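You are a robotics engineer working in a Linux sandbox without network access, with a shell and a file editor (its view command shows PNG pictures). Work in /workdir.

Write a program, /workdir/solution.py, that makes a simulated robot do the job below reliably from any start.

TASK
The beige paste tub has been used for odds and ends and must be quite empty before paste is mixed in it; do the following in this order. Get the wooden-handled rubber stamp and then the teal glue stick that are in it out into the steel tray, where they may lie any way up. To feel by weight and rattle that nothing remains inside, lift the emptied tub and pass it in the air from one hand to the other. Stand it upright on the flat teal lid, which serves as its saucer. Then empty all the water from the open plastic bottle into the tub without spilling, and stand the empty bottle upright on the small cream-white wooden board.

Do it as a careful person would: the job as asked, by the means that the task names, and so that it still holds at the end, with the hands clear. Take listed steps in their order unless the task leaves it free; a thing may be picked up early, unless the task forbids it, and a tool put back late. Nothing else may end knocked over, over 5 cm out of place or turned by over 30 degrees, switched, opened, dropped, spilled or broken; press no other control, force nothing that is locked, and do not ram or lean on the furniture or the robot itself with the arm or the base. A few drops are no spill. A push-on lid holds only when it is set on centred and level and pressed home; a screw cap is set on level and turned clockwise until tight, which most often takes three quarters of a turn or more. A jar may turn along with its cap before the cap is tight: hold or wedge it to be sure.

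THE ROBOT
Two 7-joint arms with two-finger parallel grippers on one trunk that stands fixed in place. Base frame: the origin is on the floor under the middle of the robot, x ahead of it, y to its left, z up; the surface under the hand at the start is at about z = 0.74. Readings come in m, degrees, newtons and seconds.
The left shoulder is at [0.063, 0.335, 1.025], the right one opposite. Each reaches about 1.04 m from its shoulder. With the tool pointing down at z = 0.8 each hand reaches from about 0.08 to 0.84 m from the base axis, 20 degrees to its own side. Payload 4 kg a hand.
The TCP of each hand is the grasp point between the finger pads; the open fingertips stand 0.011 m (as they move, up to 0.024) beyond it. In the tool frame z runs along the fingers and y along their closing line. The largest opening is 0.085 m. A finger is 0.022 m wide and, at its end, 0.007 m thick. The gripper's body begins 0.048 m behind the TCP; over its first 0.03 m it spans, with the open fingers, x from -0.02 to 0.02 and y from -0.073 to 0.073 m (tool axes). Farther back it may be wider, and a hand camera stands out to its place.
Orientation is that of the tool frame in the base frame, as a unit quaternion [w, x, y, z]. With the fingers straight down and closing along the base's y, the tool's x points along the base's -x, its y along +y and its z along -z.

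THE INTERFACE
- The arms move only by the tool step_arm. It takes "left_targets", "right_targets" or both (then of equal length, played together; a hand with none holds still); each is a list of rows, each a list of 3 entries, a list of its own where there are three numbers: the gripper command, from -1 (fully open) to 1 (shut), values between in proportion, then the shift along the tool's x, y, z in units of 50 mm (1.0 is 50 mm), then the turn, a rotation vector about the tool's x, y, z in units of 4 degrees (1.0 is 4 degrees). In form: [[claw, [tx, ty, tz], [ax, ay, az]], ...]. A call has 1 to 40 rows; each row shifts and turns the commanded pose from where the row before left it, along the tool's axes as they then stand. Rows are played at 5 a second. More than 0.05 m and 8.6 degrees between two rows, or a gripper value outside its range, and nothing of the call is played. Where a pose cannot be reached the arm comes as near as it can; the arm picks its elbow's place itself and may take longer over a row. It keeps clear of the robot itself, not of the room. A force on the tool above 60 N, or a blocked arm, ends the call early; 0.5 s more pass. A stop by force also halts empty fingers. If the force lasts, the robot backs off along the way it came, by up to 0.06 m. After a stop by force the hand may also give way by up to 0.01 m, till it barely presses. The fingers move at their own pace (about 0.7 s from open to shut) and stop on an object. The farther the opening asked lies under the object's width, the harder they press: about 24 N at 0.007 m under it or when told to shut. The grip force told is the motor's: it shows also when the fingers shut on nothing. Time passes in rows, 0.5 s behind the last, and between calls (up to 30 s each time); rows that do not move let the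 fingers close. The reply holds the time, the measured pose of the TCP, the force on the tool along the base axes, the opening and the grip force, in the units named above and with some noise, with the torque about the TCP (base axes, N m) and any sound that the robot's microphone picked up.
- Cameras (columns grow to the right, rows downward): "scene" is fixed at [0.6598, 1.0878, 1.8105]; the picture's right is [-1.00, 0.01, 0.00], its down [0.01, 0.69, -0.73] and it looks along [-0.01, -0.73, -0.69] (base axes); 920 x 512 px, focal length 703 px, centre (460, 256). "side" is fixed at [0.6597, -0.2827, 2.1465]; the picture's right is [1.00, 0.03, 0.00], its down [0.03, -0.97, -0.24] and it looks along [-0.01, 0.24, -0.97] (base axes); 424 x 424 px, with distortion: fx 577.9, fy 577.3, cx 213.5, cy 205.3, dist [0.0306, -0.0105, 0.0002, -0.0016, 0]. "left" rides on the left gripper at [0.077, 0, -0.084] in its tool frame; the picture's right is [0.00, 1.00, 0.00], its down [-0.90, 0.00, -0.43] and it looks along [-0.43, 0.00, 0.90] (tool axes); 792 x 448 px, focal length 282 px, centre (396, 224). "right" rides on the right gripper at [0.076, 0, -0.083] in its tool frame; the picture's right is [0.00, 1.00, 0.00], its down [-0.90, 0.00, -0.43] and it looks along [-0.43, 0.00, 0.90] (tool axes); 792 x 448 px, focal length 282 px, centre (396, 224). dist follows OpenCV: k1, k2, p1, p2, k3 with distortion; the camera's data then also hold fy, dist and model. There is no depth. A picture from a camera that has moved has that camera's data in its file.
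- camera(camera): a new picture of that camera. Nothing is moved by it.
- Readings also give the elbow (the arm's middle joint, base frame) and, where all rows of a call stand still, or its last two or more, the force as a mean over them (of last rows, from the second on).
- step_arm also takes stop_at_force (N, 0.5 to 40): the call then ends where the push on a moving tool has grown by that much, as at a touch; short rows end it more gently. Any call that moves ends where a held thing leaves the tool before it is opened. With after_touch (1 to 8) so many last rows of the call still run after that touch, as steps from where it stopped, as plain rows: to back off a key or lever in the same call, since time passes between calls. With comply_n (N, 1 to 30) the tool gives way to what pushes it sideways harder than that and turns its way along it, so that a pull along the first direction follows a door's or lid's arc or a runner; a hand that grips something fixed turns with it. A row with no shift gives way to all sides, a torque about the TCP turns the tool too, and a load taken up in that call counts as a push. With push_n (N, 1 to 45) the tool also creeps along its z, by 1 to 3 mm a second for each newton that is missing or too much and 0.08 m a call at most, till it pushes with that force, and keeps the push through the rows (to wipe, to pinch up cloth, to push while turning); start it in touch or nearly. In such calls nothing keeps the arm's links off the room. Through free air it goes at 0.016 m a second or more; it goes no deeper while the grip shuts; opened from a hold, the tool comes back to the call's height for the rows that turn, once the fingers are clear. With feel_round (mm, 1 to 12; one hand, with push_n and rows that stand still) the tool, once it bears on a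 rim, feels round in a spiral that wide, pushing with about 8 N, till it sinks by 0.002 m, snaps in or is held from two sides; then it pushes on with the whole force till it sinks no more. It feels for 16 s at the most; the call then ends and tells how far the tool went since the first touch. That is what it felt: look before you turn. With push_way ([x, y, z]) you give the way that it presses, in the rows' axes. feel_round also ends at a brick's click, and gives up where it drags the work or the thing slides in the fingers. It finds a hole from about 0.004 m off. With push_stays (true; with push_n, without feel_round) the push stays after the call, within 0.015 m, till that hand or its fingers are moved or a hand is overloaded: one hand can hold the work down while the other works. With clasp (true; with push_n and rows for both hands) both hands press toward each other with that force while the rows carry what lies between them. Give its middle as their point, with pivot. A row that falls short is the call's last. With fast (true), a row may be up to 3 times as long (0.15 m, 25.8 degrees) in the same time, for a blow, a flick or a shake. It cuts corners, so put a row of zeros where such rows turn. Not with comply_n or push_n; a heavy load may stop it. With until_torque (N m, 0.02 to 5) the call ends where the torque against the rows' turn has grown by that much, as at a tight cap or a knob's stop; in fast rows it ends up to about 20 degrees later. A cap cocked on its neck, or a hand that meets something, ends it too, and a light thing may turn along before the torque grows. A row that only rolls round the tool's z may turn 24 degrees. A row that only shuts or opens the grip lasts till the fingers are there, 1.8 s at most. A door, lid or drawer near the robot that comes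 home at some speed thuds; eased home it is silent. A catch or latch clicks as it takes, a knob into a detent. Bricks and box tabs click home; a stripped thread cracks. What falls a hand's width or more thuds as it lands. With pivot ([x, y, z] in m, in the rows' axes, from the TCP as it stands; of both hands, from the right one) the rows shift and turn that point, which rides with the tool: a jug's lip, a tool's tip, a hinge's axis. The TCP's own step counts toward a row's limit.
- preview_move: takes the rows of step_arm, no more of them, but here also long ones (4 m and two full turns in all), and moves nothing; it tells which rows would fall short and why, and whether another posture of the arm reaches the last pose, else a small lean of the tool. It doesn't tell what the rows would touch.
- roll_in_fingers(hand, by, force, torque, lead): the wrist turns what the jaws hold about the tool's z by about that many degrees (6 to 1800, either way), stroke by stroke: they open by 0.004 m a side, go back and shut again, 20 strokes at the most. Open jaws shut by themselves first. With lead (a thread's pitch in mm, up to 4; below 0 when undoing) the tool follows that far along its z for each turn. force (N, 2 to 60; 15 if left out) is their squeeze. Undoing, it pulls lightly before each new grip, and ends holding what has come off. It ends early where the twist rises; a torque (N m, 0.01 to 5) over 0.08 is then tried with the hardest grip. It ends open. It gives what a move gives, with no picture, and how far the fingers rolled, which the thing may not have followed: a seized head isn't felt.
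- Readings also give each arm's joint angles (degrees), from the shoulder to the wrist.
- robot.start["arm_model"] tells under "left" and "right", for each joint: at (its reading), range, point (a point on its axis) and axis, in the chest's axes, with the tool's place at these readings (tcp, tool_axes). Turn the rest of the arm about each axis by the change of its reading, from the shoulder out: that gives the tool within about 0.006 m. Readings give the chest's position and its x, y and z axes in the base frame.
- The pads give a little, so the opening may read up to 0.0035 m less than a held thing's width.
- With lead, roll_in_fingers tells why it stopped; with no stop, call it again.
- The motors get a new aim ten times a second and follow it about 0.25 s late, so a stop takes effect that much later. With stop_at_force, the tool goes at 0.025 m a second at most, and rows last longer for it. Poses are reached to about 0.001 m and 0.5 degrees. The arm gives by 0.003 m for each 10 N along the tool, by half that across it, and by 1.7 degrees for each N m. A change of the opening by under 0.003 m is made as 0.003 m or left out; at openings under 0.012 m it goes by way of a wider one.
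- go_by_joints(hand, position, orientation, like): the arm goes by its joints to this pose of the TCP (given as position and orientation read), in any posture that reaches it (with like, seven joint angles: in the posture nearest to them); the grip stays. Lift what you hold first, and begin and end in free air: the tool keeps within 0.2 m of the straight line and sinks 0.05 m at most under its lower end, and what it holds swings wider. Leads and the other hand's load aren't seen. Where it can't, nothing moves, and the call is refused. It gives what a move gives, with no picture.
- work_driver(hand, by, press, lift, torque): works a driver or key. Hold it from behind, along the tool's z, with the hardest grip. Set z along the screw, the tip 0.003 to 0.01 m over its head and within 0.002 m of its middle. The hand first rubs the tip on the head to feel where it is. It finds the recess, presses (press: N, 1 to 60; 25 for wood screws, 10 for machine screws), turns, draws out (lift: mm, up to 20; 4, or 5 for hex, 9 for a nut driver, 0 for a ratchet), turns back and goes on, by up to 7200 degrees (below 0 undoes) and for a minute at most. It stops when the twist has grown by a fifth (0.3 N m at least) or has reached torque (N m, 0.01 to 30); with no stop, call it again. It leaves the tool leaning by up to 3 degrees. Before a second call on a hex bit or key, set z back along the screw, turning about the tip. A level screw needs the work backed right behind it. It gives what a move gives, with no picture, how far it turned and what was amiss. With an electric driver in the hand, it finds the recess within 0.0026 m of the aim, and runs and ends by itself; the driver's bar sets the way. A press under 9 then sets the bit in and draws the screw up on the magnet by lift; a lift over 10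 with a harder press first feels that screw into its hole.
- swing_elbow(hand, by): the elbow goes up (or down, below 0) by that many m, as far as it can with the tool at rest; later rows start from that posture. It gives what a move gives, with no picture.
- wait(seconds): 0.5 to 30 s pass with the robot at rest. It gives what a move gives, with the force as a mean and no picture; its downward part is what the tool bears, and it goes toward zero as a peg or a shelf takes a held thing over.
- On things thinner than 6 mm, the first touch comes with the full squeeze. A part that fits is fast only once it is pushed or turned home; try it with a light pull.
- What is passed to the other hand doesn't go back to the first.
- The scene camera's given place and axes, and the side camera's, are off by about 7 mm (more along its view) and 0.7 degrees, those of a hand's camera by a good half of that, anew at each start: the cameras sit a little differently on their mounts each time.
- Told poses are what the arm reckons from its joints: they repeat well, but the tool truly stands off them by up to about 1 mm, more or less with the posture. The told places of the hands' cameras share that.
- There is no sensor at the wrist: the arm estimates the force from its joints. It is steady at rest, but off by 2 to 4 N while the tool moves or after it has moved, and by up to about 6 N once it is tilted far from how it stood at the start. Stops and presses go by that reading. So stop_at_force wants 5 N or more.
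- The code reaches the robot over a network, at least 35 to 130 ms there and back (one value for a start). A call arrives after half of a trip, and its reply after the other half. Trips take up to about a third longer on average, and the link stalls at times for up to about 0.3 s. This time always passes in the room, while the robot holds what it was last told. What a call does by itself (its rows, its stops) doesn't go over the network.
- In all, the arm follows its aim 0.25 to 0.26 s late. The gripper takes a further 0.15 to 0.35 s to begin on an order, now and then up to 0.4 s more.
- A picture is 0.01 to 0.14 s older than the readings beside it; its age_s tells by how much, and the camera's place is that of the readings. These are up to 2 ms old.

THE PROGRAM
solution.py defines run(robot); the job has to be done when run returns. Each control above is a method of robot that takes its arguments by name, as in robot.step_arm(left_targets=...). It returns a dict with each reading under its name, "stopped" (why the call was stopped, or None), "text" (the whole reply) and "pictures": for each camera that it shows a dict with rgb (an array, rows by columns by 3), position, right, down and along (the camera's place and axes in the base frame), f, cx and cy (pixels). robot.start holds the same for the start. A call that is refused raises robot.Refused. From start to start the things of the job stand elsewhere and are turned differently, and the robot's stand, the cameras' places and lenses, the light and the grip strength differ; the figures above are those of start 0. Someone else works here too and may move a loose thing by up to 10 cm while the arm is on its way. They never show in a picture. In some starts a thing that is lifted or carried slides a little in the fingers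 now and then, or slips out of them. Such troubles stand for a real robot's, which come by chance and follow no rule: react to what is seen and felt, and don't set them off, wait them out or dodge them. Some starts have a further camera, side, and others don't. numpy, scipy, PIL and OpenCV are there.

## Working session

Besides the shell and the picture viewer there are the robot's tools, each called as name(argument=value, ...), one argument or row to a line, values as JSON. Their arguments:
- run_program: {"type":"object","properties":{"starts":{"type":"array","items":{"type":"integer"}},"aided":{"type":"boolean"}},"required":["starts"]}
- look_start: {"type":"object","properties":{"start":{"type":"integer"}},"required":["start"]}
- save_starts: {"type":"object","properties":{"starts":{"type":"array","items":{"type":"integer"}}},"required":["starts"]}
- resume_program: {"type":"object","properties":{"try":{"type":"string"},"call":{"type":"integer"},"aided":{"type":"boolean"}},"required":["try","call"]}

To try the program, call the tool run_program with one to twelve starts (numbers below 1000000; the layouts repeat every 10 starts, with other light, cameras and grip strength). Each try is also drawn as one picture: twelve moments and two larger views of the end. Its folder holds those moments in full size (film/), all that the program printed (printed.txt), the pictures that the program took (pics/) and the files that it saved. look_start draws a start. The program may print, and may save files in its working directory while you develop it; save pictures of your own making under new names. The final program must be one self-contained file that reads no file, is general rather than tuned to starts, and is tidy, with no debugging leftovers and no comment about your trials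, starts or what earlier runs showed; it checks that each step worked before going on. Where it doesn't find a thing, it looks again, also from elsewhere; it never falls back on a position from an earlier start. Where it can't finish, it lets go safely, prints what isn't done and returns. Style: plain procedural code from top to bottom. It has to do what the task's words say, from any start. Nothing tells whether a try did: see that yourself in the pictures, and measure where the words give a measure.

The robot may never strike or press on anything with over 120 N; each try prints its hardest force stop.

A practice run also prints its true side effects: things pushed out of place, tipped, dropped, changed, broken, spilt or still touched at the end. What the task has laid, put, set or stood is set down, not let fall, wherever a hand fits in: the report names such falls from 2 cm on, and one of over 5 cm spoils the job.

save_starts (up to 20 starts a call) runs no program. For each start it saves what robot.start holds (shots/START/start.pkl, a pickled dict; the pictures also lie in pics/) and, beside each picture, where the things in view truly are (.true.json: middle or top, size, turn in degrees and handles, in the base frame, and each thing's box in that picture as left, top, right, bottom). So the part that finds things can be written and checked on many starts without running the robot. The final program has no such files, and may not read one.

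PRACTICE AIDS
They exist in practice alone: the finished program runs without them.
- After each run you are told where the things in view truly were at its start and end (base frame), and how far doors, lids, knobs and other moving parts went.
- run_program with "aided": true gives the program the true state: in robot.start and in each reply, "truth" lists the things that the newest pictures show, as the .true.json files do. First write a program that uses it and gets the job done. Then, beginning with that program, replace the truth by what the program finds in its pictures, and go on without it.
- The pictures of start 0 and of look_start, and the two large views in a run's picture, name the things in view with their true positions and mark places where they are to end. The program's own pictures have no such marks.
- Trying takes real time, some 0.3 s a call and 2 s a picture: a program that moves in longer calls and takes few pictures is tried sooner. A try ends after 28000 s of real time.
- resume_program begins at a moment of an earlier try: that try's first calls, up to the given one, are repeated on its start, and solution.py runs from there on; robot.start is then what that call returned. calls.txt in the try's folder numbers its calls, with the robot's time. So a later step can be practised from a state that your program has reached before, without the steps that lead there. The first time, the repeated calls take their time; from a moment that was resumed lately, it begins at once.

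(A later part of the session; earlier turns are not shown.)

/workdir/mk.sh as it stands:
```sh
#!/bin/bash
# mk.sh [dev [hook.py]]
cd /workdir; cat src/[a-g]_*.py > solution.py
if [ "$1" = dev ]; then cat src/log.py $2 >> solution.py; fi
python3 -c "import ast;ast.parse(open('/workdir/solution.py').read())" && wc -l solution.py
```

View /workdir/runs/042_start643/film.png

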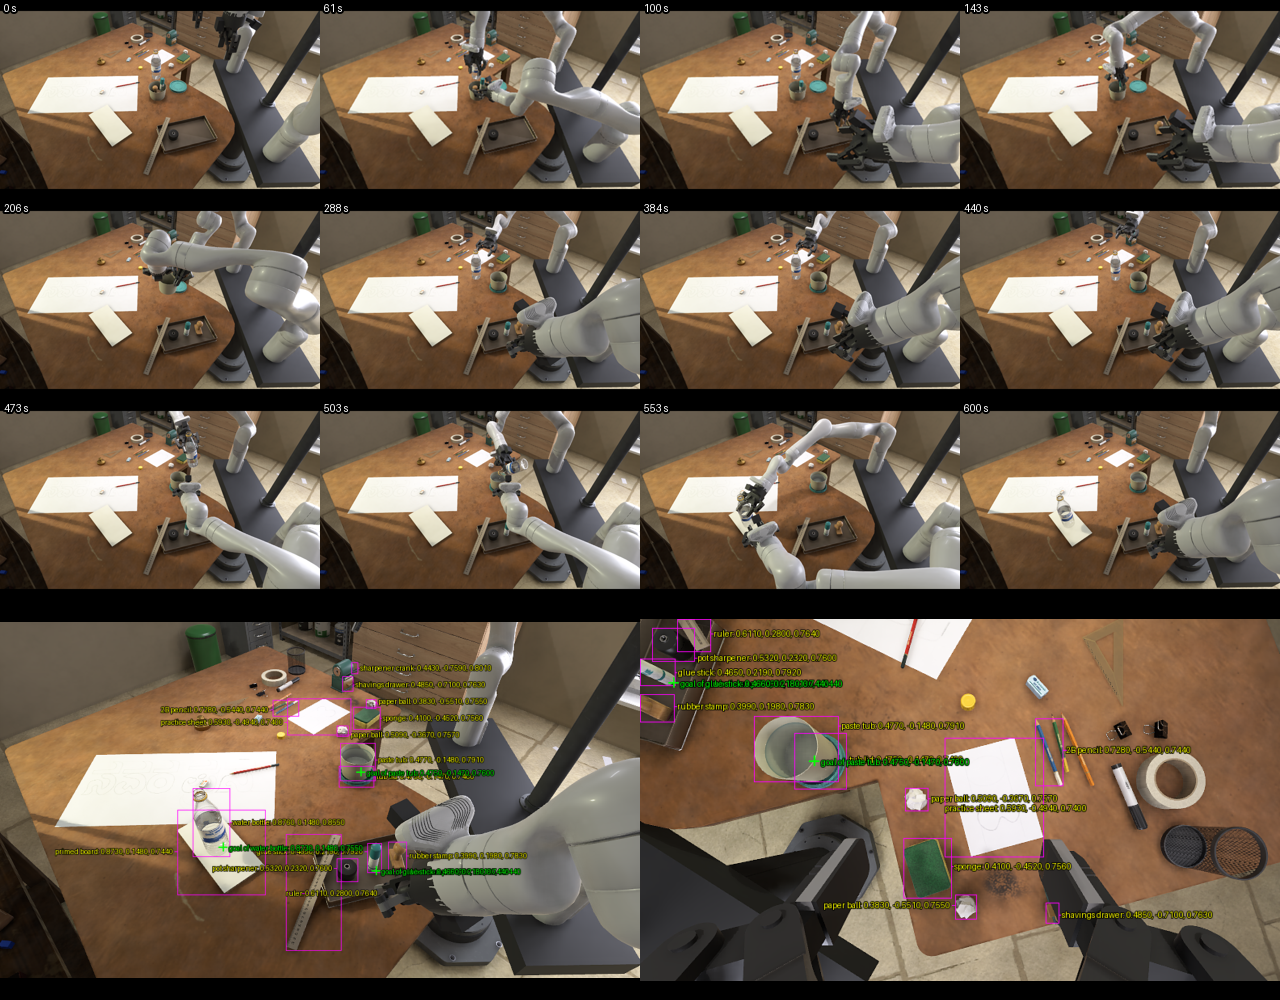

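```bash
cd /workdir && cat w3.py; python3 w3.py 042_start643 right 148 158; python3 w3.py 042_start643 right 187 198; cat src/b_move.py
```

```text
from dev import *
L=load(sys.argv[1]); hand=sys.argv[2]; a,b=map(int,sys.argv[3:5]); name=sys.argv[5] if len(sys.argv)>5 else 'bottle'
for i in range(a-1,min(b,len(L['log']))):
    e=L['log'][i]; n=e['now']; state['now']=n; p=pose_of(hand)
    T=[(t['centre'],t.get('tilt')) for t in e['truth'] or [] if t['name']==NAMES[name] and 'centre' in t]
    print(i+1,e['control'],*e['args'].values(),round(n['t'],1),np.round(n[hand+'_position'],3),f"y{bearing(p[:3,2]):.0f} p{90-angle_between(p[:3,2],-UP):.0f}",n[hand+'_gripper_width'],n[hand+'_grasp_force'],n[hand+'_wrist_force'],*T)
148 step_arm 11 15 292.7 [ 0.618 -0.253  0.854] y60 p20 0.0852 0.1 [1.4, 1.3, -4.7] ([0.619, -0.253, 0.846], 0)
149 step_arm 1 294.5 [ 0.618 -0.253  0.854] y60 p21 0.0591 30.2 [0.9, 0.2, -2.8] ([0.619, -0.252, 0.847], 0)
150 wait 0.5 295.6 [ 0.618 -0.253  0.854] y60 p20 0.0591 30.9 [0.7, 0.4, -2.8] ([0.619, -0.252, 0.847], 0)
151 step_arm 4 297.5 [ 0.619 -0.253  0.863] y60 p20 0.0588 30.7 [1.9, 1.8, -7.9] ([0.619, -0.252, 0.847], 0)
152 wait 0.5 298.6 [ 0.619 -0.253  0.863] y60 p20 0.0588 30.2 [2.0, 1.9, -7.9] ([0.619, -0.252, 0.847], 0)
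153 step_arm 8 300.2 [ 0.617 -0.252  0.927] y60 p21 0.0396 1.9 [0.2, 3.2, -4.6] ([0.622, -0.245, 0.846], 0)
154 wait 0.5 301.3 [ 0.617 -0.252  0.928] y60 p21 0.0345 30.4 [-0.6, 2.9, -3.5] ([0.622, -0.245, 0.846], 0)
155 step_arm 6 303.1 [ 0.617 -0.253  0.989] y60 p21 0.0252 30.9 [0.8, 0.2, -9.9] ([0.621, -0.247, 0.895], 1)
156 wait 0.5 304.1 [ 0.618 -0.252  0.989] y60 p21 0.0252 30.8 [0.4, 1.2, -9.3] ([0.621, -0.247, 0.896], 1)
157 step_arm 1 304.9 [ 0.617 -0.254  0.99 ] y60 p21 0.0252 30.9 [1.0, 0.3, -8.9] ([0.621, -0.248, 0.897], 1)
158 step_arm 16 311.9 [ 0.617 -0.253  0.99 ] y60 p21 0.0252 30.5 [-0.1, 0.9, -11.2] ([0.621, -0.248, 0.897], 1)
187 step_arm 11 15 389.1 [ 0.619 -0.252  0.855] y60 p20 0.0852 0.1 [0.5, 2.8, -4.7] ([0.62, -0.252, 0.846], 0)
188 step_arm 1 391.0 [ 0.619 -0.252  0.856] y60 p20 0.0588 30.4 [-1.0, 1.1, -3.5] ([0.619, -0.252, 0.846], 0)
189 wait 0.5 392.1 [ 0.619 -0.252  0.856] y60 p20 0.0588 30.6 [-0.3, 1.2, -3.6] ([0.619, -0.252, 0.846], 0)
190 step_arm 4 393.4 [ 0.619 -0.252  0.864] y60 p20 0.0588 30.2 [2.9, 1.7, -7.8] ([0.62, -0.252, 0.855], 0)
191 wait 0.5 394.5 [ 0.619 -0.252  0.864] y60 p20 0.0588 29.8 [2.7, 1.8, -7.7] ([0.619, -0.252, 0.855], 0)
192 step_arm 8 396.6 [ 0.618 -0.252  0.951] y60 p20 0.0408 2.1 [1.2, 3.5, -4.9] ([0.623, -0.24, 0.847], 0)
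193 wait 0.5 397.7 [ 0.618 -0.251  0.951] y60 p20 0.0243 31.0 [-0.6, 2.3, -4.4] ([0.624, -0.241, 0.847], 0)
194 wait 0.5 398.8 [ 0.618 -0.251  0.951] y60 p20 0.0243 30.8 [-0.7, 2.3, -4.3] ([0.624, -0.241, 0.847], 0)
195 step_arm 4 400.0 [ 0.618 -0.252  0.989] y60 p20 0.0 22.8 [0.2, 2.4, -4.8] ([0.623, -0.241, 0.846], 0)
196 step_arm 1 401.2 [ 0.618 -0.252  0.989] y60 p20 0.0249 0.1 [0.3, 2.6, -4.8] ([0.623, -0.241, 0.846], 0)
197 step_arm 7 403.2 [ 0.58  -0.317  1.017] y60 p20 0.0249 0.1 [1.1, 2.7, -3.6] ([0.623, -0.241, 0.846], 0)
198 step_arm 6 405.0 [ 0.5  -0.47  1.1 ] y60 p40 0.0249 0.1 [0.1, 0.4, -3.0] ([0.623, -0.241, 0.846], 0)


# ---------------------------------------------------------------- talking to the robot

FELL_SHORT = "it fell short"


def call(control, **arguments):
    """Use a control, and keep track of the readings and of what the hands hold."""
    try:
        reply = getattr(state["robot"], control)(**arguments)
    except state["robot"].Refused as refusal:
        raise NoWay(f"{control} was refused: {refusal}") from None
    if "left_position" in reply:
        before, state["now"] = state["now"], reply
        for hand, (name, grip) in list(state["held"].items()):
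            state["things"][name] = pose_of(hand) @ grip
            if opening_of(hand) < WIDTHS[name][0]:
                del state["held"][hand]
                state["things"][name][2, 3] = TABLE
                raise Trouble(f"the {name} has slipped out of the {hand} hand")
            if opening_of(hand) < before[hand + "_gripper_width"] - 0.008:
                raise Trouble(f"the {name} has slipped in the {hand} hand")
    return reply


def pose_of(hand):
    w, x, y, z = state["now"][hand + "_orientation"]
    return frame(Rotation.from_quat([x, y, z, w]).as_matrix(), state["now"][hand + "_position"])


def joints_of(hand):
    return np.array(state["now"][hand + "_joint angles"])


def opening_of(hand):
    return state["now"][hand + "_gripper_width"]


def load_of(hand):
    return state["held"].get(hand, [None])[0]


def holder_of(name):
    return next((hand for hand in HANDS if load_of(hand) == name), None)


def by_the_neck(hand):
    return load_of(hand) == "bottle" and opening_of(hand) < 1.6 * BOTTLE_RADIUS


def claw(hand):
    return float(np.clip(1 - 2 * state["asked"][hand] / FULL_OPENING, -1, 1))


def set_opening(hand, opening):
    state["asked"][hand] = opening
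    call("step_arm", **{hand + "_targets": [[claw(hand), [0, 0, 0], [0, 0, 0]]]})


def rows_through(hand, poses):
    rows, last = [], pose_of(hand)
    for pose in poses:
        spin = Rotation.from_matrix(last[:3, :3].T @ pose[:3, :3]).as_rotvec(degrees=True)
        rows.append([claw(hand), (local(last, pose[:3, 3]) / 0.05).tolist(), (spin / 4).tolist()])
        last = pose
    return rows


def glide(hand, route, step=0.03, step_degrees=6.0, **options):
    """Go along straight lines through the poses of a route. Returns why the hand stopped early, or None."""
    if load_of(hand):
        call("wait", seconds=0.5)  # A fresh reading shows whether the load is still there.
    poses = through(pose_of(hand), route, step, step_degrees)
    rows = rows_through(hand, poses)
    for first in range(0, len(rows), 40):
        stopped = call("step_arm", **{hand + "_targets": rows[first:first + 40]}, **options)["stopped"]
        if stopped:
            return stopped
        if apart(pose_of(hand), poses[:first + 40][-1]) > 0.012:
            return FELL_SHORT
    return None


def go(hand, route, step=0.03, step_degrees=6.0, **options):
    stopped = glide(hand, route, step, step_degrees, **options)
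    if stopped:
        raise (NoWay if stopped == FELL_SHORT else Trouble)(f"the {hand} hand was stopped: {stopped}")


def go_by_joints(hand, pose, **options):
    x, y, z, w = Rotation.from_matrix(pose[:3, :3]).as_quat()
    reply = call("go_by_joints", hand=hand, position=pose[:3, 3].tolist(), orientation=[w, x, y, z], **options)
    if reply["stopped"]:
        raise Trouble(f"the {hand} hand was stopped: {reply['stopped']}")


def touch_down(hand, expected):
    """Let a hand down gently till it bears on something, about at this pose. An early touch is tried twice."""
    likely = expected[2, 3]
    for _ in range(5):
        if not glide(hand, shifted(expected, -0.015 * UP), 0.002, 1, stop_at_force=5):
            break
        height = pose_of(hand)[2, 3]
        if height < likely + 0.005 and (likely == expected[2, 3] or height > likely - 0.002):
            return
        likely = max(height, expected[2, 3])
        go(hand, shifted(pose_of(hand), 0.004 * UP))
    raise Trouble(f"the {hand} hand feels nothing under it")
```

```bash
cd /workdir && sed -n '/stand the tub/,$p' runs/042_start158/out.txt | cut -c1-170 | grep -v "find \(lid\|tray\|board\|glue\|stamp\)" | head -40; grep -n "def check_hold" -A75 src/f_find.py
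```

```text
[132 t236 c82] Done: stand the tub on its lid
[133 t241 c83]   enter left its place of rest n44 k2 s0.98 1 [0.5, 0.47, 1.1] y-60 p60 dq1
[134 t244 c83]   enter right its place of rest n42 k0 s0.98 1 [0.5, -0.47, 1.1] y30 p60 dq1
[136 t271 c107]   enter right the bottle n12 k16 s2.98 1 [0.67, -0.39, 0.99] y60 p20 dq14
[139 t271 c107]   find bottle True [0.723, -0.306, 0.74] 0d ERR [1, 0, 1] true tilt 0 q0.50
[143 t274 c108]   find bottle True [0.723, -0.304, 0.74] 0d ERR [1, 2, 1] true tilt 0 q0.49
[145 t282 c108]   take right bottle 0.0601 [0.3, 0.4, 1.7]
[152 t288 c109]   hold bottle [0.728, -0.294, 0.793] 3d ERR [3, 6, -8] true tilt 1 q0.02->0.53 by 47mm 3d
[152 t288 c109] Trying again, as the bottle has slid in the right hand.
[155 t300 c112]   enter left a view n192 k40 s2.30 4 [0.53, -0.19, 0.91] y-30 p10 dq2
[158 t300 c113]   hold bottle [0.728, -0.303, 0.803] 2d ERR [2, -1, 2] true tilt 1 q0.29->0.59 by 12mm 2d
[159 t309 c114]   enter left its place of rest n43 k2 s0.89 4 [0.5, 0.47, 1.1] y-60 p60 dq2
[162 t309 c115]   find tub True [0.491, -0.17, 0.753] 0d ERR [0, 1, -1] true tilt 0 q0.83
[164 t314 c117]   enter right a bare spot n23 k12 s1.00 1 [0.72, -0.3, 0.97] y60 p22 dq7
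[168 t322 c117]   touch right 1.6mm calls 2
[171 t328 c117]   enter right its place of rest n42 k3 s0.99 1 [0.5, -0.47, 1.1] y60 p40 dq1
[174 t328 c126]   find bottle True [0.723, -0.302, 0.74] 0d ERR [2, 0, 1] true tilt 0 q0.39
[176 t373 c160]   enter right the bottle n12 k16 s2.99 1 [0.67, -0.39, 0.99] y60 p20 dq14
[179 t373 c160]   find bottle True [0.722, -0.303, 0.74] 0d ERR [1, -1, 1] true tilt 0 q0.52
[183 t376 c161]   find bottle True [0.722, -0.301, 0.74] 0d ERR [1, 1, 1] true tilt 0 q0.50
[185 t383 c161]   take right bottle 0.0589 [2.1, -0.4, 0.3]
[192 t389 c163]   hold bottle [0.72, -0.305, 0.841] 0d ERR [0, -1, 1] true tilt 0 q0.44->0.50 by 3mm 0d
[194 t397 c163]   enter right the tub n14 k78 s0.96 1 [0.44, -0.18, 1.02] y105 p20 dq128
[195 t404 c166]   enter left a view n268 k26 s1.96 1 [0.49, -0.01, 0.99] y-90 p45 dq1
[198 t404 c167]   hold bottle [0.41, -0.18, 0.902] 14d ERR [0, 1, 1] true tilt 15 q0.15->0.59 by 5mm 3d
[201 t404 c168]   find tub True [0.492, -0.169, 0.753] 0d ERR [1, 2, -1] true tilt 0 q0.63
[206 t412 c169]   hold bottle [0.307, -0.186, 0.803] 50d ERR [1, 0, 0] true tilt 50 q0.56->0.56 by 0mm 0d
[211 t420 c171]   hold bottle [0.269, -0.164, 0.826] 75d ERR [1, 0, 0] true tilt 75 q0.58->0.58 by 0mm 0d
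[216 t429 c173]   hold bottle [0.275, -0.13, 0.894] 100d ERR [1, -1, -1] true tilt 100 q0.57->0.63 by 1mm 1d
[221 t436 c174]   hold bottle [0.386, -0.067, 1.001] 134d ERR [1, -1, -1] true tilt 134 q0.46->0.50 by 1mm 0d
[226 t454 c174] Done: pour the water into the tub
[227 t458 c174]   enter left its place of rest n44 k2 s0.99 1 [0.5, 0.47, 1.1] y-61 p60 dq0
[229 t467 c176]   enter right the board n277 k10 s0.99 1 [0.81, 0.1, 0.95] y69 p22 dq7
[230 t474 c180]   enter left a view n302 k34 s2.10 1 [0.73, 0.24, 1.04] y-60 p45 dq0
[233 t474 c181]   hold bottle [0.809, 0.103, 0.827] 1d ERR [1, -1, 1] true tilt 1 q0.56->0.61 by 1mm 1d
[238 t478 c182]   hold bottle [0.81, 0.099, 0.769] 0d ERR [2, 0, 2] true tilt 1 q0.55->0.55 by 0mm 0d
[242 t485 c182]   touch right 1.2mm calls 2
[245 t485 c183]   hold bottle [0.809, 0.1, 0.749] 0d ERR [1, 0, 1] true tilt 1 q0.53->0.53 by 0mm 0d
[250 t490 c192]   find bottle True [0.806, 0.101, 0.748] 0d ERR [0, 0, 0] true tilt 0 q0.39
[250 t490 c192] Done: stand the bottle on the board
117:def check_hold(hand, views):
118-    """See how the tub or the bottle sits in the fingers, and believe a clearly better fit. Says whether it shows."""
119-    name, pivot = load_of(hand), pose_of(hand)
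120-    pose, spread = state["things"][name], SLIDES[name] * (2 if by_the_neck(hand) else 1)
121-    if name == "bottle":
122-        turned_over = frame(turn(UP, 180 * (pivot[:3, 0] @ pose[:3, 2] < 0)), 0)
123-        poses = pivot @ turned_over @ (NECK_GRIPS if by_the_neck(hand) else BODY_GRIPS)
124-        scores = support(views, name, poses, 0.003) - 0.005 * angle_between(poses[:, :3, 2], pose[:3, 2])
125-        far = [fit_pose(views, name, peak, spread, pivot, 1) for peak in peaks(poses, scores, 0.012)]
126-    else:
127-        far = [fit_pose(views, name, pose, 3.5 * spread, pivot)]
128-    poses = np.array([pose, fit_pose(views, name, pose, spread, pivot)] + far)
129-    scores = support(views, name, poses)
130-    scores[:2] += np.abs(scores[:2]) * [0.25, 0.15]
131-    pose = poses[np.argmax(scores - 0.005 * angle_between(poses[:, :3, 2], pose[:3, 2]))]
132-    if match(views, name, pose) < 0.25:
133-        return False
134-    state["held"][hand] = name, np.linalg.inv(pivot) @ pose
135-    state["things"][name] = pose
136-    return True
137-
138-
139-def confirm_hold(hand, views):
140-    if not check_hold(hand, views):
141-        raise Trouble(f"the {load_of(hand)} is not to be seen in the {hand} hand")
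142-
143-
144-def in_sight(eyes, points, balls):
145-    """For each eye, the share of the points that none of the balls hides."""
146-    ray, to = points - eyes[:, None], balls[:, :3] - eyes[:, None]
147-    along = np.clip(ray @ np.swapaxes(to, 1, 2) / (ray ** 2).sum(-1, keepdims=True), 0, 1)
148-    off = np.linalg.norm(to[:, None] - along[..., None] * ray[:, :, None], axis=-1)
149-    return (off > balls[:, 3]).all(-1).mean(-1)
150-
151-
152-def swept(hand, route):
153-    """An arm and its load, as balls, all along a route."""
154-    around, joints, balls = surroundings(hand), joints_of(hand)[None], [arm_balls(hand)]
155-    for pose in through(pose_of(hand), route, 0.04, 20):
156-        joints = inverse(hand, pose[None], joints, 10)[0]
157-        balls += [placed_balls(pose, np.vstack([around["hand"][FINGER_BALLS:], around["load"]])),
158-                  link_balls(forward(hand, joints)[1])[0]]
159-    return np.vstack(balls)
160-
161-
162-def watch(hand, points, side, skip, route=None):
163-    """Give an empty hand's camera a clear view of these points, best along the line given as side.
164-
165-    It keeps off the route that the other hand is going to take. Says whether it found such a place."""
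166-    poses = np.array([tool(0, yaw, pitch) for yaw in range(-180, 180, 15) for pitch in (10, 25, 45, 65)])
167-    poses = np.concatenate([shifted(poses, points.mean(0) - place(poses, EYE + GAZE * far)) for far in (0.32, 0.4)])
168-    eyes = place(poses, EYE)
169-    liking = 1.5 * in_sight(eyes, points, np.vstack([arm_balls(OTHER[hand]), thing_balls(skip)]))
170-    liking += 0.6 * np.abs(unit(eyes - points.mean(0)) @ side) - 2 * np.linalg.norm(eyes - points.mean(0), axis=1)
171-    around = surroundings(hand, other=None if route is None else swept(OTHER[hand], route))
172-    try:
173-        approach(hand, poses[:, None], liking, around, "a view")
174-    except NoWay:
175-        return False
176-    return True
177-
178-
179-def look_for(names, views):
180-    """Find these things, and look from other places for those that do not show: the bottle also from the side."""
181-    missing = [name for name in names if not find(name, views)]
182-    free = [hand for hand in HANDS if not load_of(hand)]
183-    places = {name: state["things"][name][:3, 3] for name in missing if name in state["things"]}
184-    sights = [(places["bottle"] + 0.08 * UP, unit(places["bottle"] * [1, 1, 0]))] if "bottle" in places else []
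185-    sights += [(middle, UP) for middle in places.values()]
186-    further = [(np.array([x, y, TABLE]), UP) for x in (0.75, 0.45) for y in (-0.25, 0.2)]
187-    for k, (middle, side) in enumerate(sights + further):
188-        hand = free[0 if middle[1] > 0 else -1]
189-        if missing and watch(hand, middle + 0.03 * UP + 0.03 * SPHERE, side, missing):
190-            views = views + [look(hand)]
191-            park(hand)
192-            missing = [name for name in missing if not find(name, views, anywhere=k >= len(sights) - 1)]
```

```bash
cd /workdir && ./mk.sh && awk 'length>120' solution.py | wc -l && python3 -m pyflakes solution.py 2>&1 | head; cat src/a_kin.py
```

```text
1765 solution.py
0
python3.13: No module named pyflakes
"""Empty the paste tub, pass it from hand to hand onto its lid, fill it and put the bottle away."""
import itertools

import cv2
import numpy as np
from scipy.optimize import least_squares
from scipy.spatial.transform import Rotation

# Sizes of the things, in metres.
TABLE = 0.74
TUB_HEIGHT, TUB_RIM, TUB_FOOT = 0.075, 0.0535, 0.046
LID_RADIUS, LID_HEIGHT = 0.057, 0.013
BOTTLE_RADIUS, BOTTLE_HEIGHT, MOUTH_RADIUS = 0.032, 0.213, 0.013
BOARD_SIZE, BOARD_HEIGHT = (0.26, 0.12), 0.008
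TRAY_SIZE, TRAY_HEIGHT, TRAY_FLOOR = (0.275, 0.15), 0.027, 0.004
STAMP_SIZE, KNOB_RADIUS, KNOB_HEIGHT = (0.062, 0.032), 0.016, 0.062
GLUE_RADIUS, GLUE_LENGTH = 0.0125, 0.097
FULL_OPENING = 0.0853

# The openings that the fingers may read while they hold each thing.
WIDTHS = {"stamp": (0.012, 0.038), "glue": (0.018, 0.03), "tub": (0.0025, 0.013), "bottle": (0.018, 0.07)}

HANDS = ("left", "right")
OTHER = {"left": "right", "right": "left"}
UP = np.array([0.0, 0.0, 1.0])

state = {}


class Trouble(Exception):
    """A step could not be done."""


class NoWay(Trouble):
    """A hand finds no way to where it should go."""


# ---------------------------------------------------------------- geometry

def unit(v):
    v = np.asarray(v, float)
    return v / np.maximum(np.linalg.norm(v, axis=-1, keepdims=True), 1e-12)


def heading(degrees):
    a = np.radians(degrees)
    return np.stack([np.cos(a), np.sin(a), np.zeros_like(a)], -1)


def bearing(v):
    return np.degrees(np.arctan2(v[..., 1], v[..., 0]))


def angle_between(a, b):
    return np.degrees(np.arccos(np.clip(np.sum(unit(a) * unit(b), -1), -1, 1)))


def turn(axis, degrees):
    return Rotation.from_rotvec(unit(axis) * np.radians(degrees)).as_matrix()


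def swing(a, b):
    """The smallest turn that takes direction a to direction b."""
    return turn(np.cross(a, b) + [1e-12, 0, 0], angle_between(a, b))


def frame(rotation, position):
    pose = np.eye(4)
    pose[:3, :3], pose[:3, 3] = rotation, position
    return pose


def tool(position, yaw, pitch, roll=0.0):
    """Tool pose pointing toward yaw and pitch degrees below level, the camera on top at no roll."""
    level = np.array([[0, 0, 1.0], [0, -1, 0], [1, 0, 0]])
    return frame(turn(UP, yaw) @ turn([0, 1, 0], pitch) @ level @ turn(UP, roll), position)


def shifted(pose, by):
    pose = np.array(pose)
    pose[..., :3, 3] += by
    return pose


def backed(pose, distance):
    return shifted(pose, -distance * pose[..., :3, 2])


def raised(pose, height):
    pose = np.array(pose)
    pose[..., 2, 3] = np.maximum(pose[..., 2, 3], height)
    return pose


def place(pose, points):
    return np.asarray(points) @ np.swapaxes(pose[..., :3, :3], -1, -2) + (
        pose[..., :3, 3] if np.ndim(points) == 1 else pose[..., None, :3, 3])


def local(pose, points):
    return (np.asarray(points) - pose[:3, 3]) @ pose[:3, :3]


def between(a, b, step, step_degrees):
    """Evenly spaced poses after a up to b; both may be stacks of poses."""
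    a, b = np.broadcast_arrays(a, b)
    spin = Rotation.from_matrix(np.swapaxes(a[..., :3, :3], -1, -2) @ b[..., :3, :3]).as_rotvec()
    shift = b[..., :3, 3] - a[..., :3, 3]
    count = int(np.ceil(max(1e-6, np.linalg.norm(shift, axis=-1).max() / step,
                            np.degrees(np.linalg.norm(spin, axis=-1).max()) / step_degrees)))
    poses = []
    for k in range(1, count + 1):
        pose = shifted(a, shift * k / count)
        pose[..., :3, :3] = a[..., :3, :3] @ Rotation.from_rotvec(spin * k / count).as_matrix()
        poses.append(pose)
    return poses


def through(pose, route, step, step_degrees):
    """Evenly spaced poses on straight lines from a pose through those of a route."""
    poses = [pose]
    for goal in np.reshape(route, (-1, 4, 4)):
        poses += between(poses[-1], goal, step, step_degrees)
    return np.array(poses[1:])


def apart(a, b):
    return np.linalg.norm(a[..., :3, 3] - b[..., :3, 3], axis=-1)


def tilt_of(pose):
    return angle_between(pose[:3, 2], UP)


# ---------------------------------------------------------------- arm model

def load_arm_models(start):
    """Note each arm's joint axes, joint ranges and tool pose in the base frame."""
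    chest = frame(np.array(start["chest axes"]).T, start["chest position"])
    state["arm"] = {}
    for hand in HANDS:
        model = start["arm_model"][hand]
        axes = unit(np.array(model["axis"]) @ chest[:3, :3].T)
        state["arm"][hand] = {
            "at": np.array(model["at"]), "range": np.array(model["range"]), "axes": axes,
            "cross": np.array([np.cross(np.eye(3), a) for a in axes]),
            "points": place(chest, np.array(model["point"])),
            "tool": chest @ frame(Rotation.from_matrix(np.array(model["tool_axes"]).T).as_matrix(), model["tcp"])}


def forward(hand, joints):
    """Tool poses, joint points and joint axes for a stack of joint angles."""
    arm = state["arm"][hand]
    angles = np.radians(joints - arm["at"])[..., None, None]
    turns = np.eye(3) + np.sin(angles) * arm["cross"] + (1 - np.cos(angles)) * (arm["cross"] @ arm["cross"])
    pose = np.tile(np.eye(4), (len(joints), 1, 1))
    link = pose.copy()
    points, axes = np.empty((len(joints), 7, 3)), np.empty((len(joints), 7, 3))
    for k, point in enumerate(arm["points"]):
        points[:, k] = pose[:, :3, :3] @ point + pose[:, :3, 3]
        axes[:, k] = pose[:, :3, :3] @ arm["axes"][k]
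        link[:, :3, :3], link[:, :3, 3] = turns[:, k], point - turns[:, k] @ point
        pose = pose @ link
    return pose @ arm["tool"], points, axes


def inverse(hand, goals, joints, rounds):
    """Least-motion joint angles for a stack of tool poses, and by how much each falls short."""
    low, high = state["arm"][hand]["range"].T
    for k in range(rounds + 1):
        pose, points, axes = forward(hand, joints)
        spin = Rotation.from_matrix(goals[..., :3, :3] @ np.swapaxes(pose[:, :3, :3], 1, 2)).as_rotvec()
        error = np.hstack([goals[..., :3, 3] - pose[:, :3, 3], 0.3 * spin])
        miss = np.linalg.norm(error, axis=1)
        if k == rounds or miss.max() < 2e-4:
            return joints, miss
        error *= np.minimum(1, 0.1 / np.maximum(miss, 1e-9))[:, None]
        jacobian = np.concatenate([np.cross(axes, pose[:, None, :3, 3] - points), 0.3 * axes], 2)
        gram = np.swapaxes(jacobian, 1, 2) @ jacobian + 2e-4 * np.eye(6)
        step = (jacobian @ np.linalg.solve(gram, error[..., None]))[..., 0]
        joints = np.clip(joints + np.degrees(step), low, high)


def seed_postures(hand, goals):
    """Elbow-up postures for each goal: three swings of the elbow, the wrist bent either way."""
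    side = 1 if hand == "right" else -1
    shoulder = state["arm"][hand]["points"][1]
    aim = side * bearing(backed(goals, 0.31)[:, :3, 3] - shoulder)
    seeds = []
    for elbow, flip in itertools.product((0, 25, -25), (0, 1)):
        joints = np.tile([0.0, 40, -elbow, 80, 0, 45, 0], (len(goals), 1))
        joints[:, 0] = aim - elbow
        joints = inverse(hand, goals, joints, 40)[0] if not flip else flipped(hand, goals, seeds[-1])
        seeds.append(joints)
    return np.concatenate(seeds), np.tile(np.arange(len(goals)), len(seeds))


def flipped(hand, goals, joints):
    joints = joints.copy()
    joints[:, [4, 6]] = joints[:, [4, 6]] % 360 - 180
    joints[:, 5] *= -1
    return inverse(hand, goals, joints, 15)[0]


# ---------------------------------------------------------------- clearances

def fingertip(opening):
    """How far the fingertips stand beyond the TCP."""
    return np.sqrt(0.0575 ** 2 - (0.037 - (FULL_OPENING - opening) / 2) ** 2) - 0.033


def hand_balls(opening):
    """The hand as balls (x, y, z, radius) in the tool frame; the first PAD_BALLS are the pads."""
    half, tip = opening / 2, fingertip(opening)
    shut = 0.8 * (1 - opening / FULL_OPENING)
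    knuckle = np.array([0.0306 + 0.0317 * np.cos(shut - 0.12), -0.0835 + 0.0317 * np.sin(shut - 0.12)])
    bars = [((half + 0.004, tip - 0.004), (half + 0.004, tip - 0.028), 4, 0.007, 0.0045),
            ((half + 0.008, tip - 0.034), (half + 0.019, tip - 0.046), 2, 0.006, 0.008),
            ((half + 0.0256, tip - 0.051), knuckle, 4, 0.006, 0.008),
            ((half + 0.0075, tip - 0.046), (0.0132, -0.0775), 3, 0.0125, 0.007)]
    balls = [(x, side * y, z, radius) for a, b, count, wide, radius in bars
             for y, z in np.linspace(a, b, count) for side in (-1, 1) for x in (-wide, wide)]
    balls += [(0, -0.018, -0.088, 0.027), (0, 0.018, -0.088, 0.027), (0, 0, -0.115, 0.04), (0, 0, -0.15, 0.042),
              (0, 0, -0.19, 0.046), (0, 0, -0.235, 0.046), (0, 0, -0.275, 0.048), (0, 0, -0.31, 0.058),
              (0.075, 0, -0.099, 0.025), (0.05, 0, -0.115, 0.018), (-0.038, 0, -0.097, 0.024),
              (0.056, -0.03, -0.14, 0.02), (0.056, 0, -0.14, 0.02), (0.056, 0.03, -0.14, 0.02)]
    return np.array(balls)


PAD_BALLS, FINGER_BALLS = 16, 52


def placed_balls(pose, balls):
    centres = place(pose, balls[:, :3])
    return np.concatenate([centres, np.broadcast_to(balls[:, 3:], centres.shape[:-1] + (1,))], -1)


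def link_balls(points):
    """Upper arm and forearm as balls, for a stack of joint points."""
    centres = [points[:, a] + (points[:, b] - points[:, a]) * k
               for a, b, shares in ((1, 3, (0.4, 0.6, 0.8, 1)), (3, 5, (0.2, 0.4, 0.6, 0.8))) for k in shares]
    return np.concatenate([np.stack(centres, 1), np.full((len(points), len(centres), 1), 0.055)], -1)


def rod(a, b, radius):
    """A rod with round ends, as balls."""
    count = int(np.linalg.norm(np.subtract(b, a)) / (0.6 * radius)) + 2
    return np.column_stack([np.linspace(a, b, count), np.full(count, radius)])


def gaps(balls, others):
    """For each ball, the gap to the nearest of the others."""
    a, b = balls[..., :3], others[..., :3]
    square = (a * a).sum(-1)[..., None] + (b * b).sum(-1)[..., None, :] - 2 * a @ np.swapaxes(b, -1, -2)
    return (np.sqrt(np.maximum(square, 0)) - others[..., None, :, 3]).min(-1) - balls[..., 3]


def tub_gaps(balls, tub):
    """For each ball, the gap to the wall of a tub with this pose (origin under its foot)."""
    points = local(tub, balls[..., :3])
    flat = np.stack([np.hypot(points[..., 0], points[..., 1]) - TUB_FOOT, points[..., 2]], -1)
    wall = np.array([TUB_RIM - TUB_FOOT, TUB_HEIGHT])
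    along = np.clip(flat @ wall / (wall @ wall), 0, 1)
    return np.linalg.norm(flat - along[..., None] * wall, axis=-1) - balls[..., 3] - 0.001


def trunk_gaps(balls):
    """For each ball, the gap to the robot's own shelf, mast and arm bases."""
    points = balls[..., :3]
    shelf = np.linalg.norm(np.maximum(np.abs(points - [0.06, 0, 0.845]) - [0.085, 0.45, 0.03], 0), axis=-1)
    mast = np.hypot(points[..., 0] - 0.04, points[..., 1]) - 0.03
    bases = np.linalg.norm([points[..., 0] - 0.06, np.abs(points[..., 1]) - 0.33,
                            np.maximum(points[..., 2] - 1.03, 0)], axis=0) - 0.055
    return np.minimum(np.minimum(shelf, mast), bases) - balls[..., 3]
```

```bash
cd /workdir && cat src/c_plan.py src/d_see.py src/d_zcal.py
```

```text
# ---------------------------------------------------------------- planning

SAFE_HEIGHT = 1.07
WRIST = 0.31

# How far a row goes, in m and degrees, while a thing is carried.
PACES = {"bottle": (0.018, 4), "tub": (0.02, 6), "stamp": (0.02, 6), "glue": (0.02, 6)}

# Each thing as balls in its own frame, whose origin is the middle of its foot.
SHAPES = {
    "bottle": np.vstack([rod([0, 0, 0.026], [0, 0, 0.135], 0.033), rod([0, 0, 0.162], [0, 0, 0.163], 0.026),
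                         rod([0, 0, 0.183], [0, 0, 0.2], 0.017)]),
    "glue": rod([0, 0, 0.01], [0, 0, GLUE_LENGTH - 0.01], 0.0135),
    "stamp": np.vstack([rod([0, 0, 0.03], [0, 0, KNOB_HEIGHT], KNOB_RADIUS),
                        rod([-0.018, 0, 0.012], [0.018, 0, 0.012], 0.019)]),
    "tub": np.array([[*(radius * heading(a) + height * UP), 0.014] for a in range(0, 360, 30) for radius, height
                     in ((0.013, 0.012), (0.034, 0.012), (0.038, 0.038), (0.041, 0.064))])}


def arm_balls(hand):
    links = link_balls(forward(hand, joints_of(hand)[None])[1])[0]
    return np.vstack([placed_balls(pose_of(hand), hand_balls(opening_of(hand))), links])


def thing_balls(skip):
    return np.vstack([placed_balls(pose, SHAPES[name]) for name, pose in state["things"].items()
                      if name in SHAPES and name not in skip] + [[0, 0, 0, 0.1]])


def surroundings(hand, opening=None, skip=(), load=None, other=None, pinch=False):
    """What a moving hand has to keep clear of. A load is a thing's name and its pose in the tool frame.

    A bottle that sits about square to the fingers needs a level hand, which leaves less room for clutter."""
    load = load or state["held"].get(hand)
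    skip = [*skip, load and load[0]]
    level = load and load[0] == "bottle" and tilt_of(load[1]) < 105
    return {"hand": hand_balls(opening_of(hand) if opening is None else opening),
            "load": placed_balls(load[1], SHAPES[load[0]]) if load else np.zeros((0, 4)),
            "other": arm_balls(OTHER[hand]) if other is None else other,
            "solid": thing_balls(skip + ["tub"]), "pinch": pinch, "clutter": 0.5 if level else 1,
            "sway": 0.035 if load and load[0] in SLIDES else 0.006,
            "tub": None if "tub" in skip else state["things"].get("tub")}


def room_for(poses, links, around):
    """How much room a stack of tool poses has: 1 is ample, 0 is none."""
    own = placed_balls(poses, np.vstack([around["hand"], around["load"]]))
    balls = np.concatenate([own, links], 1)
    is_finger = np.arange(balls.shape[1]) < FINGER_BALLS
    is_load = np.zeros(balls.shape[1], bool)
    is_load[len(around["hand"]):own.shape[1]] = True
    ample = np.where(is_finger | is_load, 0.006, 0.025)
    room = (gaps(balls, around["solid"]) + 0.003 * is_load) / np.where(is_load, around["sway"], ample)
    if around["tub"] is not None:
        to_tub = tub_gaps(balls, around["tub"])
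        if around["pinch"]:
            to_tub[:, :PAD_BALLS] = 1
        room = np.minimum(room, (to_tub + 0.003 * is_load) / ample)
    back = np.linalg.norm(balls[..., :3] - poses[:, None, :3, 3], axis=-1)
    clutter = np.where(is_finger, 0, np.where(is_load, -0.015, around["clutter"] * np.clip(0.3 * back, 0.02, 0.12)))
    height = balls[..., 2] - balls[..., 3] - TABLE - clutter
    room = np.minimum(room, height / np.where(is_finger | is_load, 0.003, 0.02))
    room = np.minimum(room, gaps(balls, around["other"]) / np.where(back < 0.2, 0.02, 0.04))
    room[:, :own.shape[1]] = np.minimum(room[:, :own.shape[1]], trunk_gaps(own) / 0.04)
    return np.minimum(room.min(1), 1)


def room_for_hand(poses, around):
    return room_for(poses, np.zeros((len(poses), 0, 4)), around)


def ease(hand, joints, around):
    """Like room_for, for whole postures: also counts joint limits, and an elbow that is low or behind the mast."""
    low, high = state["arm"][hand]["range"].T
    pose, points, _ = forward(hand, joints)
    limits = (np.minimum(joints - low, high - joints) - 2) / [20, 20, 20, 16, 22, 16, 22]
    x, y, z = points[:, 3].T
    elbow = np.minimum((z - 0.95) / 0.15, (np.hypot(x + 0.05, y) - 0.15) / 0.1)
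    return np.minimum.reduce([room_for(pose, link_balls(points), around), limits.min(1), elbow])


def follow(hand, joints, routes, around):
    """The least ease along each route from each posture, and the postures at the end."""
    joints, margin = np.array(joints, float), np.ones(len(joints))
    last = forward(hand, joints)[0]
    for goal in np.swapaxes(routes, 0, 1):
        alive = np.flatnonzero(margin > 0)
        for poses in between(last[alive], goal[alive], 0.03, 8) if len(alive) else []:
            live = margin[alive] > 0
            if not live.any():
                break
            now = alive[live]
            joints[now], miss = inverse(hand, poses[live], joints[now], 6)
            margin[now] = np.where(miss > 0.003, -1, np.minimum(margin[now], ease(hand, joints[now], around)))
        last = goal
    return margin, joints


def gate(hand, poses, height=SAFE_HEIGHT):
    """Poses high over the things and in easy reach, from which these can be come at."""
    poses = raised(poses, height)
    wrist = backed(poses, WRIST)[..., :3, 3] - state["arm"][hand]["points"][1]
    out = np.linalg.norm(wrist[..., :2], axis=-1)
    wanted = np.clip(out, np.sqrt(np.maximum(0.36 ** 2 - wrist[..., 2] ** 2, 0.04)),
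                     np.sqrt(np.maximum(0.68 ** 2 - wrist[..., 2] ** 2, 0.04)))
    return shifted(poses, unit(wrist * [1, 1, 0]) * (wanted - out)[..., None])


def strain(hand, poses, point):
    """How far beyond easy reach a point lies for a tool that slopes as in each of these poses."""
    way, slope = point - state["arm"][hand]["points"][1], np.arcsin(np.clip(-poses[:, 2, 2], -1, 1))
    return np.maximum(np.hypot(np.hypot(*way[:2]) - WRIST * np.cos(slope), way[2] + WRIST * np.sin(slope)) - 0.67, 0)


def lever(hand, joints):
    """How far out from the shoulder the weight of the arm and its load hangs."""
    pose, points, _ = forward(hand, joints[None])
    return np.linalg.norm((np.vstack([points[0, [3, 5]], pose[0, :3, 3]]) - points[0, 1])[:, :2], axis=1).mean()


def ways_to(hand, routes, around, by_joints=True):
    """All ways into these routes, as (score, route's index, lead-in, end posture), best first."""
    routes = np.asarray(routes)
    index = np.flatnonzero(room_for_hand(routes[:, -1], around) > 0)
    if not len(index):
        return []
    routes, now = routes[index], joints_of(hand)
    here = gate(hand, pose_of(hand))
    there = gate(hand, routes[:, 0])
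    lifted = np.tile(raised(pose_of(hand), min(here[2, 3], pose_of(hand)[2, 3] + 0.06)), (len(routes), 1, 1))
    ways = []
    for cost, lead in ((0, []), (0.06, [lifted, np.tile(here, (len(routes), 1, 1)), there])):
        whole = np.concatenate([np.stack(lead, 1), routes], 1) if lead else routes
        margin, ends = follow(hand, np.tile(now, (len(routes), 1)), whole, around)
        ways += [(margin[k] - cost - 0.0003 * np.abs(ends[k] - now).max(), index[k],
                  {"glide": whole[k, :len(lead) + 1]}, ends[k]) for k in np.flatnonzero(margin > 0)]
    if by_joints:
        cost = 0.6 if load_of(hand) else 0.2
        seeds, of = seed_postures(hand, there)
        margin, ends = follow(hand, seeds, routes[of], around)
        ways += [(margin[k] - cost - 0.0003 * np.abs(ends[k] - now).max(), index[of[k]],
                  {"joints": seeds[k], "glide": routes[of[k], :1]}, ends[k]) for k in np.flatnonzero(margin > 0)]
    return sorted(ways, key=lambda way: -way[0])


def best_ways(ways, liking):
    return sorted([(score + liking[k], k, lead, end) for score, k, lead, end in ways], key=lambda way: -way[0])


def change_posture(hand, joints):
    """Rise, then go by joints to a high posture, if that way is short and clear. Says whether it did."""
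    pose, around = pose_of(hand), surroundings(hand)
    for height in (SAFE_HEIGHT, 1.2):
        ends = np.array([joints_of(hand), joints])
        high = gate(hand, forward(hand, ends)[0], height)
        ends = inverse(hand, high, ends, 30)[0]
        poses, points, _ = forward(hand, np.linspace(*ends, 40))
        astray = apart(poses[:, None], np.linspace(*high, 40)).min(1).max()
        sunk = high[:, 2, 3].min() - poses[:, 2, 3].min()
        if astray > 0.18 or sunk > 0.04 or room_for(poses, link_balls(points), around).min() < 0.5:
            continue
        glide(hand, raised(pose, min(height, pose[2, 3] + 0.06)))
        go(hand, high[0])
        go_by_joints(hand, high[1], like=ends[1].tolist())
        go(hand, forward(hand, joints[None])[0])
        return True
    return False


def enter(hand, ways, what):
    """Take the best way that works, up to the first pose of its route. Returns the route's index."""
    for _, index, lead, _ in ways:
        if "joints" not in lead or change_posture(hand, lead["joints"]):
            go(hand, lead["glide"], *PACES.get(load_of(hand), (0.035, 8)))
            return index
    raise NoWay(f"the {hand} hand finds no way to {what}")


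def approach(hand, routes, liking, around, what):
    by_joints = load_of(hand) != "bottle" or state["poured"]
    return enter(hand, best_ways(ways_to(hand, routes, around, by_joints), liking), what)


def withdraw(hand):
    """Back an empty hand away from whatever is near it."""
    pose, around = pose_of(hand), surroundings(hand)
    routes = [[shifted(pose, 0.01 * UP * first), shifted(backed(pose, back), 0.01 * UP * then)]
              for back, first, then in ((0.08, 0, 0), (0.08, 2, 2), (0, 0, 8))]
    room = [room_for_hand(through(pose, route, 0.005, 5), around).mean() for route in routes]
    glide(hand, routes[np.argmax(room)], 0.015)


def places_of_rest(hand):
    side = 1 if hand == "left" else -1
    return np.array([tool([0.5, 0.47 * side, 1.1], yaw * side, pitch) for yaw in (-30, -60, -90) for pitch in (60, 40)])


def park(hand):
    """Bring an empty hand out of the way, high on its own side."""
    poses = places_of_rest(hand)
    if apart(pose_of(hand), poses[0]) > 0.01:
        approach(hand, poses[:, None], np.zeros(len(poses)), surroundings(hand), "its place of rest")


def park_empty_hands():
    """Park the empty hands. One that finds no way tries again after the other, and at last goes by its joints."""
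    empty = [hand for hand in HANDS if not load_of(hand)]
    for attempt, hand in itertools.product(range(2), empty):
        try:
            park(hand)
        except NoWay:
            if attempt:
                glide(hand, raised(pose_of(hand), 1.15))
                go_by_joints(hand, places_of_rest(hand)[0])


# ---------------------------------------------------------------- pictures

CAMERAS = HANDS + ("scene",)
PALM = rod([0.012, -0.055, -0.061], [0.012, 0.055, -0.061], 0.01)
SPHERE = unit([v for v in itertools.product((-1, 0, 1), repeat=3) if any(v)])


def view_of(camera, picture):
    """A picture with its camera's pose, and what the robot hides of it."""
    rgb = np.ascontiguousarray(picture["rgb"])
    lens = np.array([[picture["f"], 0, picture["cx"] - 0.5], [0, picture["f"], picture["cy"] - 0.5], [0, 0, 1.0]])
    if "dist" in picture:
        rgb = cv2.undistort(rgb, lens, np.array(picture["dist"], float))
    told = frame(np.column_stack([picture[k] for k in ("right", "down", "along")]), picture["position"])
    view = {"camera": camera, "rgb": rgb, "lens": lens, "told": told, "pose": told @ state["mount"][camera]}
    balls = np.vstack([arm_balls(hand)[:FINGER_BALLS if hand == camera else None] for hand in HANDS]
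                      + [placed_balls(pose_of(hand), PALM) for hand in HANDS])
    view["robot"] = depth_of(view, balls + [0, 0, 0, 0.002]) - 0.015
    view["free"] = (view["robot"] > 8).astype(np.float32)
    return view


def depth_of(view, balls):
    """For each pixel, how far off the nearest of these balls is."""
    distances = np.linalg.norm(balls[:, :3] - view["pose"][:3, 3], axis=1)
    outlines = pixels(view, balls[:, None, :3] + balls[:, None, 3:] * SPHERE)
    depth = np.full(view["rgb"].shape[:2], 9, np.float32)
    for k in np.argsort(-distances):
        if np.abs(outlines[k]).max() < 5000:
            cv2.fillConvexPoly(depth, cv2.convexHull(np.round(outlines[k]).astype(np.int32)), distances[k])
    return depth


def look(camera):
    return view_of(camera, call("camera", camera=camera)["pictures"][camera])


def look_all():
    if any(state["now"][hand + "_grasp_force"] < 10 for hand in state["held"]):
        call("wait", seconds=1)  # A load in a slack grip is on the move, and each picture would show it elsewhere.
    return [look(camera) for camera in CAMERAS]


def pixels(view, points):
    """Where points appear in a view; far outside it for those behind the camera."""
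    seen = local(view["pose"], points) @ view["lens"].T
    return np.where(seen[..., 2:] > 0.004, seen[..., :2] / np.maximum(seen[..., 2:], 0.004), -9999)


def rays(view, spots):
    return unit(np.concatenate([spots, np.ones_like(spots[..., :1])], -1)
                @ np.linalg.inv(view["lens"]).T @ view["pose"][:3, :3].T)


def on_level(view, spots, height):
    """The points at this height that these pixels show."""
    eye, ray = view["pose"][:3, 3], rays(view, spots)
    return eye + ray * ((height - eye[2]) / np.minimum(ray[..., 2], -1e-3))[..., None]


def sample(image, spots):
    """The image's values at these places, zero outside of it."""
    spots = np.asarray(spots, np.float32)
    flat = spots.reshape(-1, 2)
    flat = np.vstack([flat, np.zeros((256 - len(flat) % 256, 2), np.float32)]).reshape(-1, 256, 2)
    values = cv2.remap(image, flat, None, cv2.INTER_LINEAR)
    return values.reshape((-1,) + image.shape[2:])[:spots.size // 2].reshape(spots.shape[:-1] + image.shape[2:])


def grid(middle, half, step, height):
    """Level points around a place; the first index goes with x."""
    x, y = (middle[k] + np.arange(-half[k], half[k] + step / 2, step) for k in (0, 1))
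    return np.stack(np.broadcast_arrays(x[:, None], y[None], height), -1)


def table_pattern(view, points):
    """The table as seen from straight above, evened out in contrast, and where that is valid."""
    spots = pixels(view, points)
    grey = sample(np.log(view["rgb"].astype(np.float32).mean(2) + 20), spots)
    ray = points - view["pose"][:3, 3]
    sharp = (ray ** 2).sum(-1) / np.abs(ray[..., 2]) < 0.005 * view["lens"][0, 0]
    valid = cv2.erode(((sample(view["free"], spots) > 0.99) & sharp).astype(np.uint8), np.ones((25, 25)))
    detail = cv2.GaussianBlur(grey, (0, 0), 1.0) - cv2.GaussianBlur(grey, (0, 0), 5)
    detail /= np.sqrt(cv2.GaussianBlur(detail ** 2, (0, 0), 5)) + 0.004
    return np.clip(128 + 45 * detail, 0, 255).astype(np.uint8), valid


def table_matches(views):
    """For pairs of views, the pixels that show the same spots of the table."""
    points = grid((0.65, 0), (0.45, 0.66), 0.002, TABLE)
    patterns = [table_pattern(view, points) for view in views]
    matches = []
    for a, b in itertools.combinations(range(len(views)), 2):
        (first, valid_a), (second, valid_b) = patterns[a], patterns[b]
        here = cv2.goodFeaturesToTrack(first, 300, 0.1, 12, mask=valid_a & valid_b, blockSize=11)
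        if here is None:
            continue
        there, found, error = cv2.calcOpticalFlowPyrLK(first, second, here, None, winSize=(21, 21), maxLevel=2)
        good = (found[:, 0] > 0) & (error[:, 0] < 20) & (np.linalg.norm(there - here, axis=2)[:, 0] < 20)
        if good.any():
            matches.append([(views[k], pixels(views[k], sample(points, spots[good, 0])))
                            for k, spots in ((a, here), (b, there))])
    return matches


def calibrate(views):
    """Find how the cameras truly sit on their mounts, from what several views show of the table."""
    spread = np.array([[0.004] * 3 + [0.007] * 3] * 2 + [[0.008] * 3 + [0.012] * 3])

    def mount(values):
        for camera, row in zip(CAMERAS, values.reshape(3, 6) * spread):
            state["mount"][camera] = frame(Rotation.from_rotvec(row[3:]).as_matrix(), row[:3])
        for view in views:
            view["pose"] = view["told"] @ state["mount"][view["camera"]]

    def misfit(values, matches, noise):
        mount(values)
        off = np.vstack([on_level(*a, TABLE) - on_level(*b, TABLE) for a, b in matches] + [np.zeros(3)])[:, :2] / noise
        length = np.maximum(np.linalg.norm(off, axis=1, keepdims=True), 1e-9)
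        return np.concatenate([values, (off / length * np.sqrt(np.log1p(length ** 2))).ravel()])

    values = np.zeros(18)
    for noises in ((0.006, 0.002), (0.001, 0.0006)):
        matches = table_matches(views)
        for noise in noises:
            values = least_squares(misfit, values, args=(matches, noise), max_nfev=30).x
        mount(values)
```

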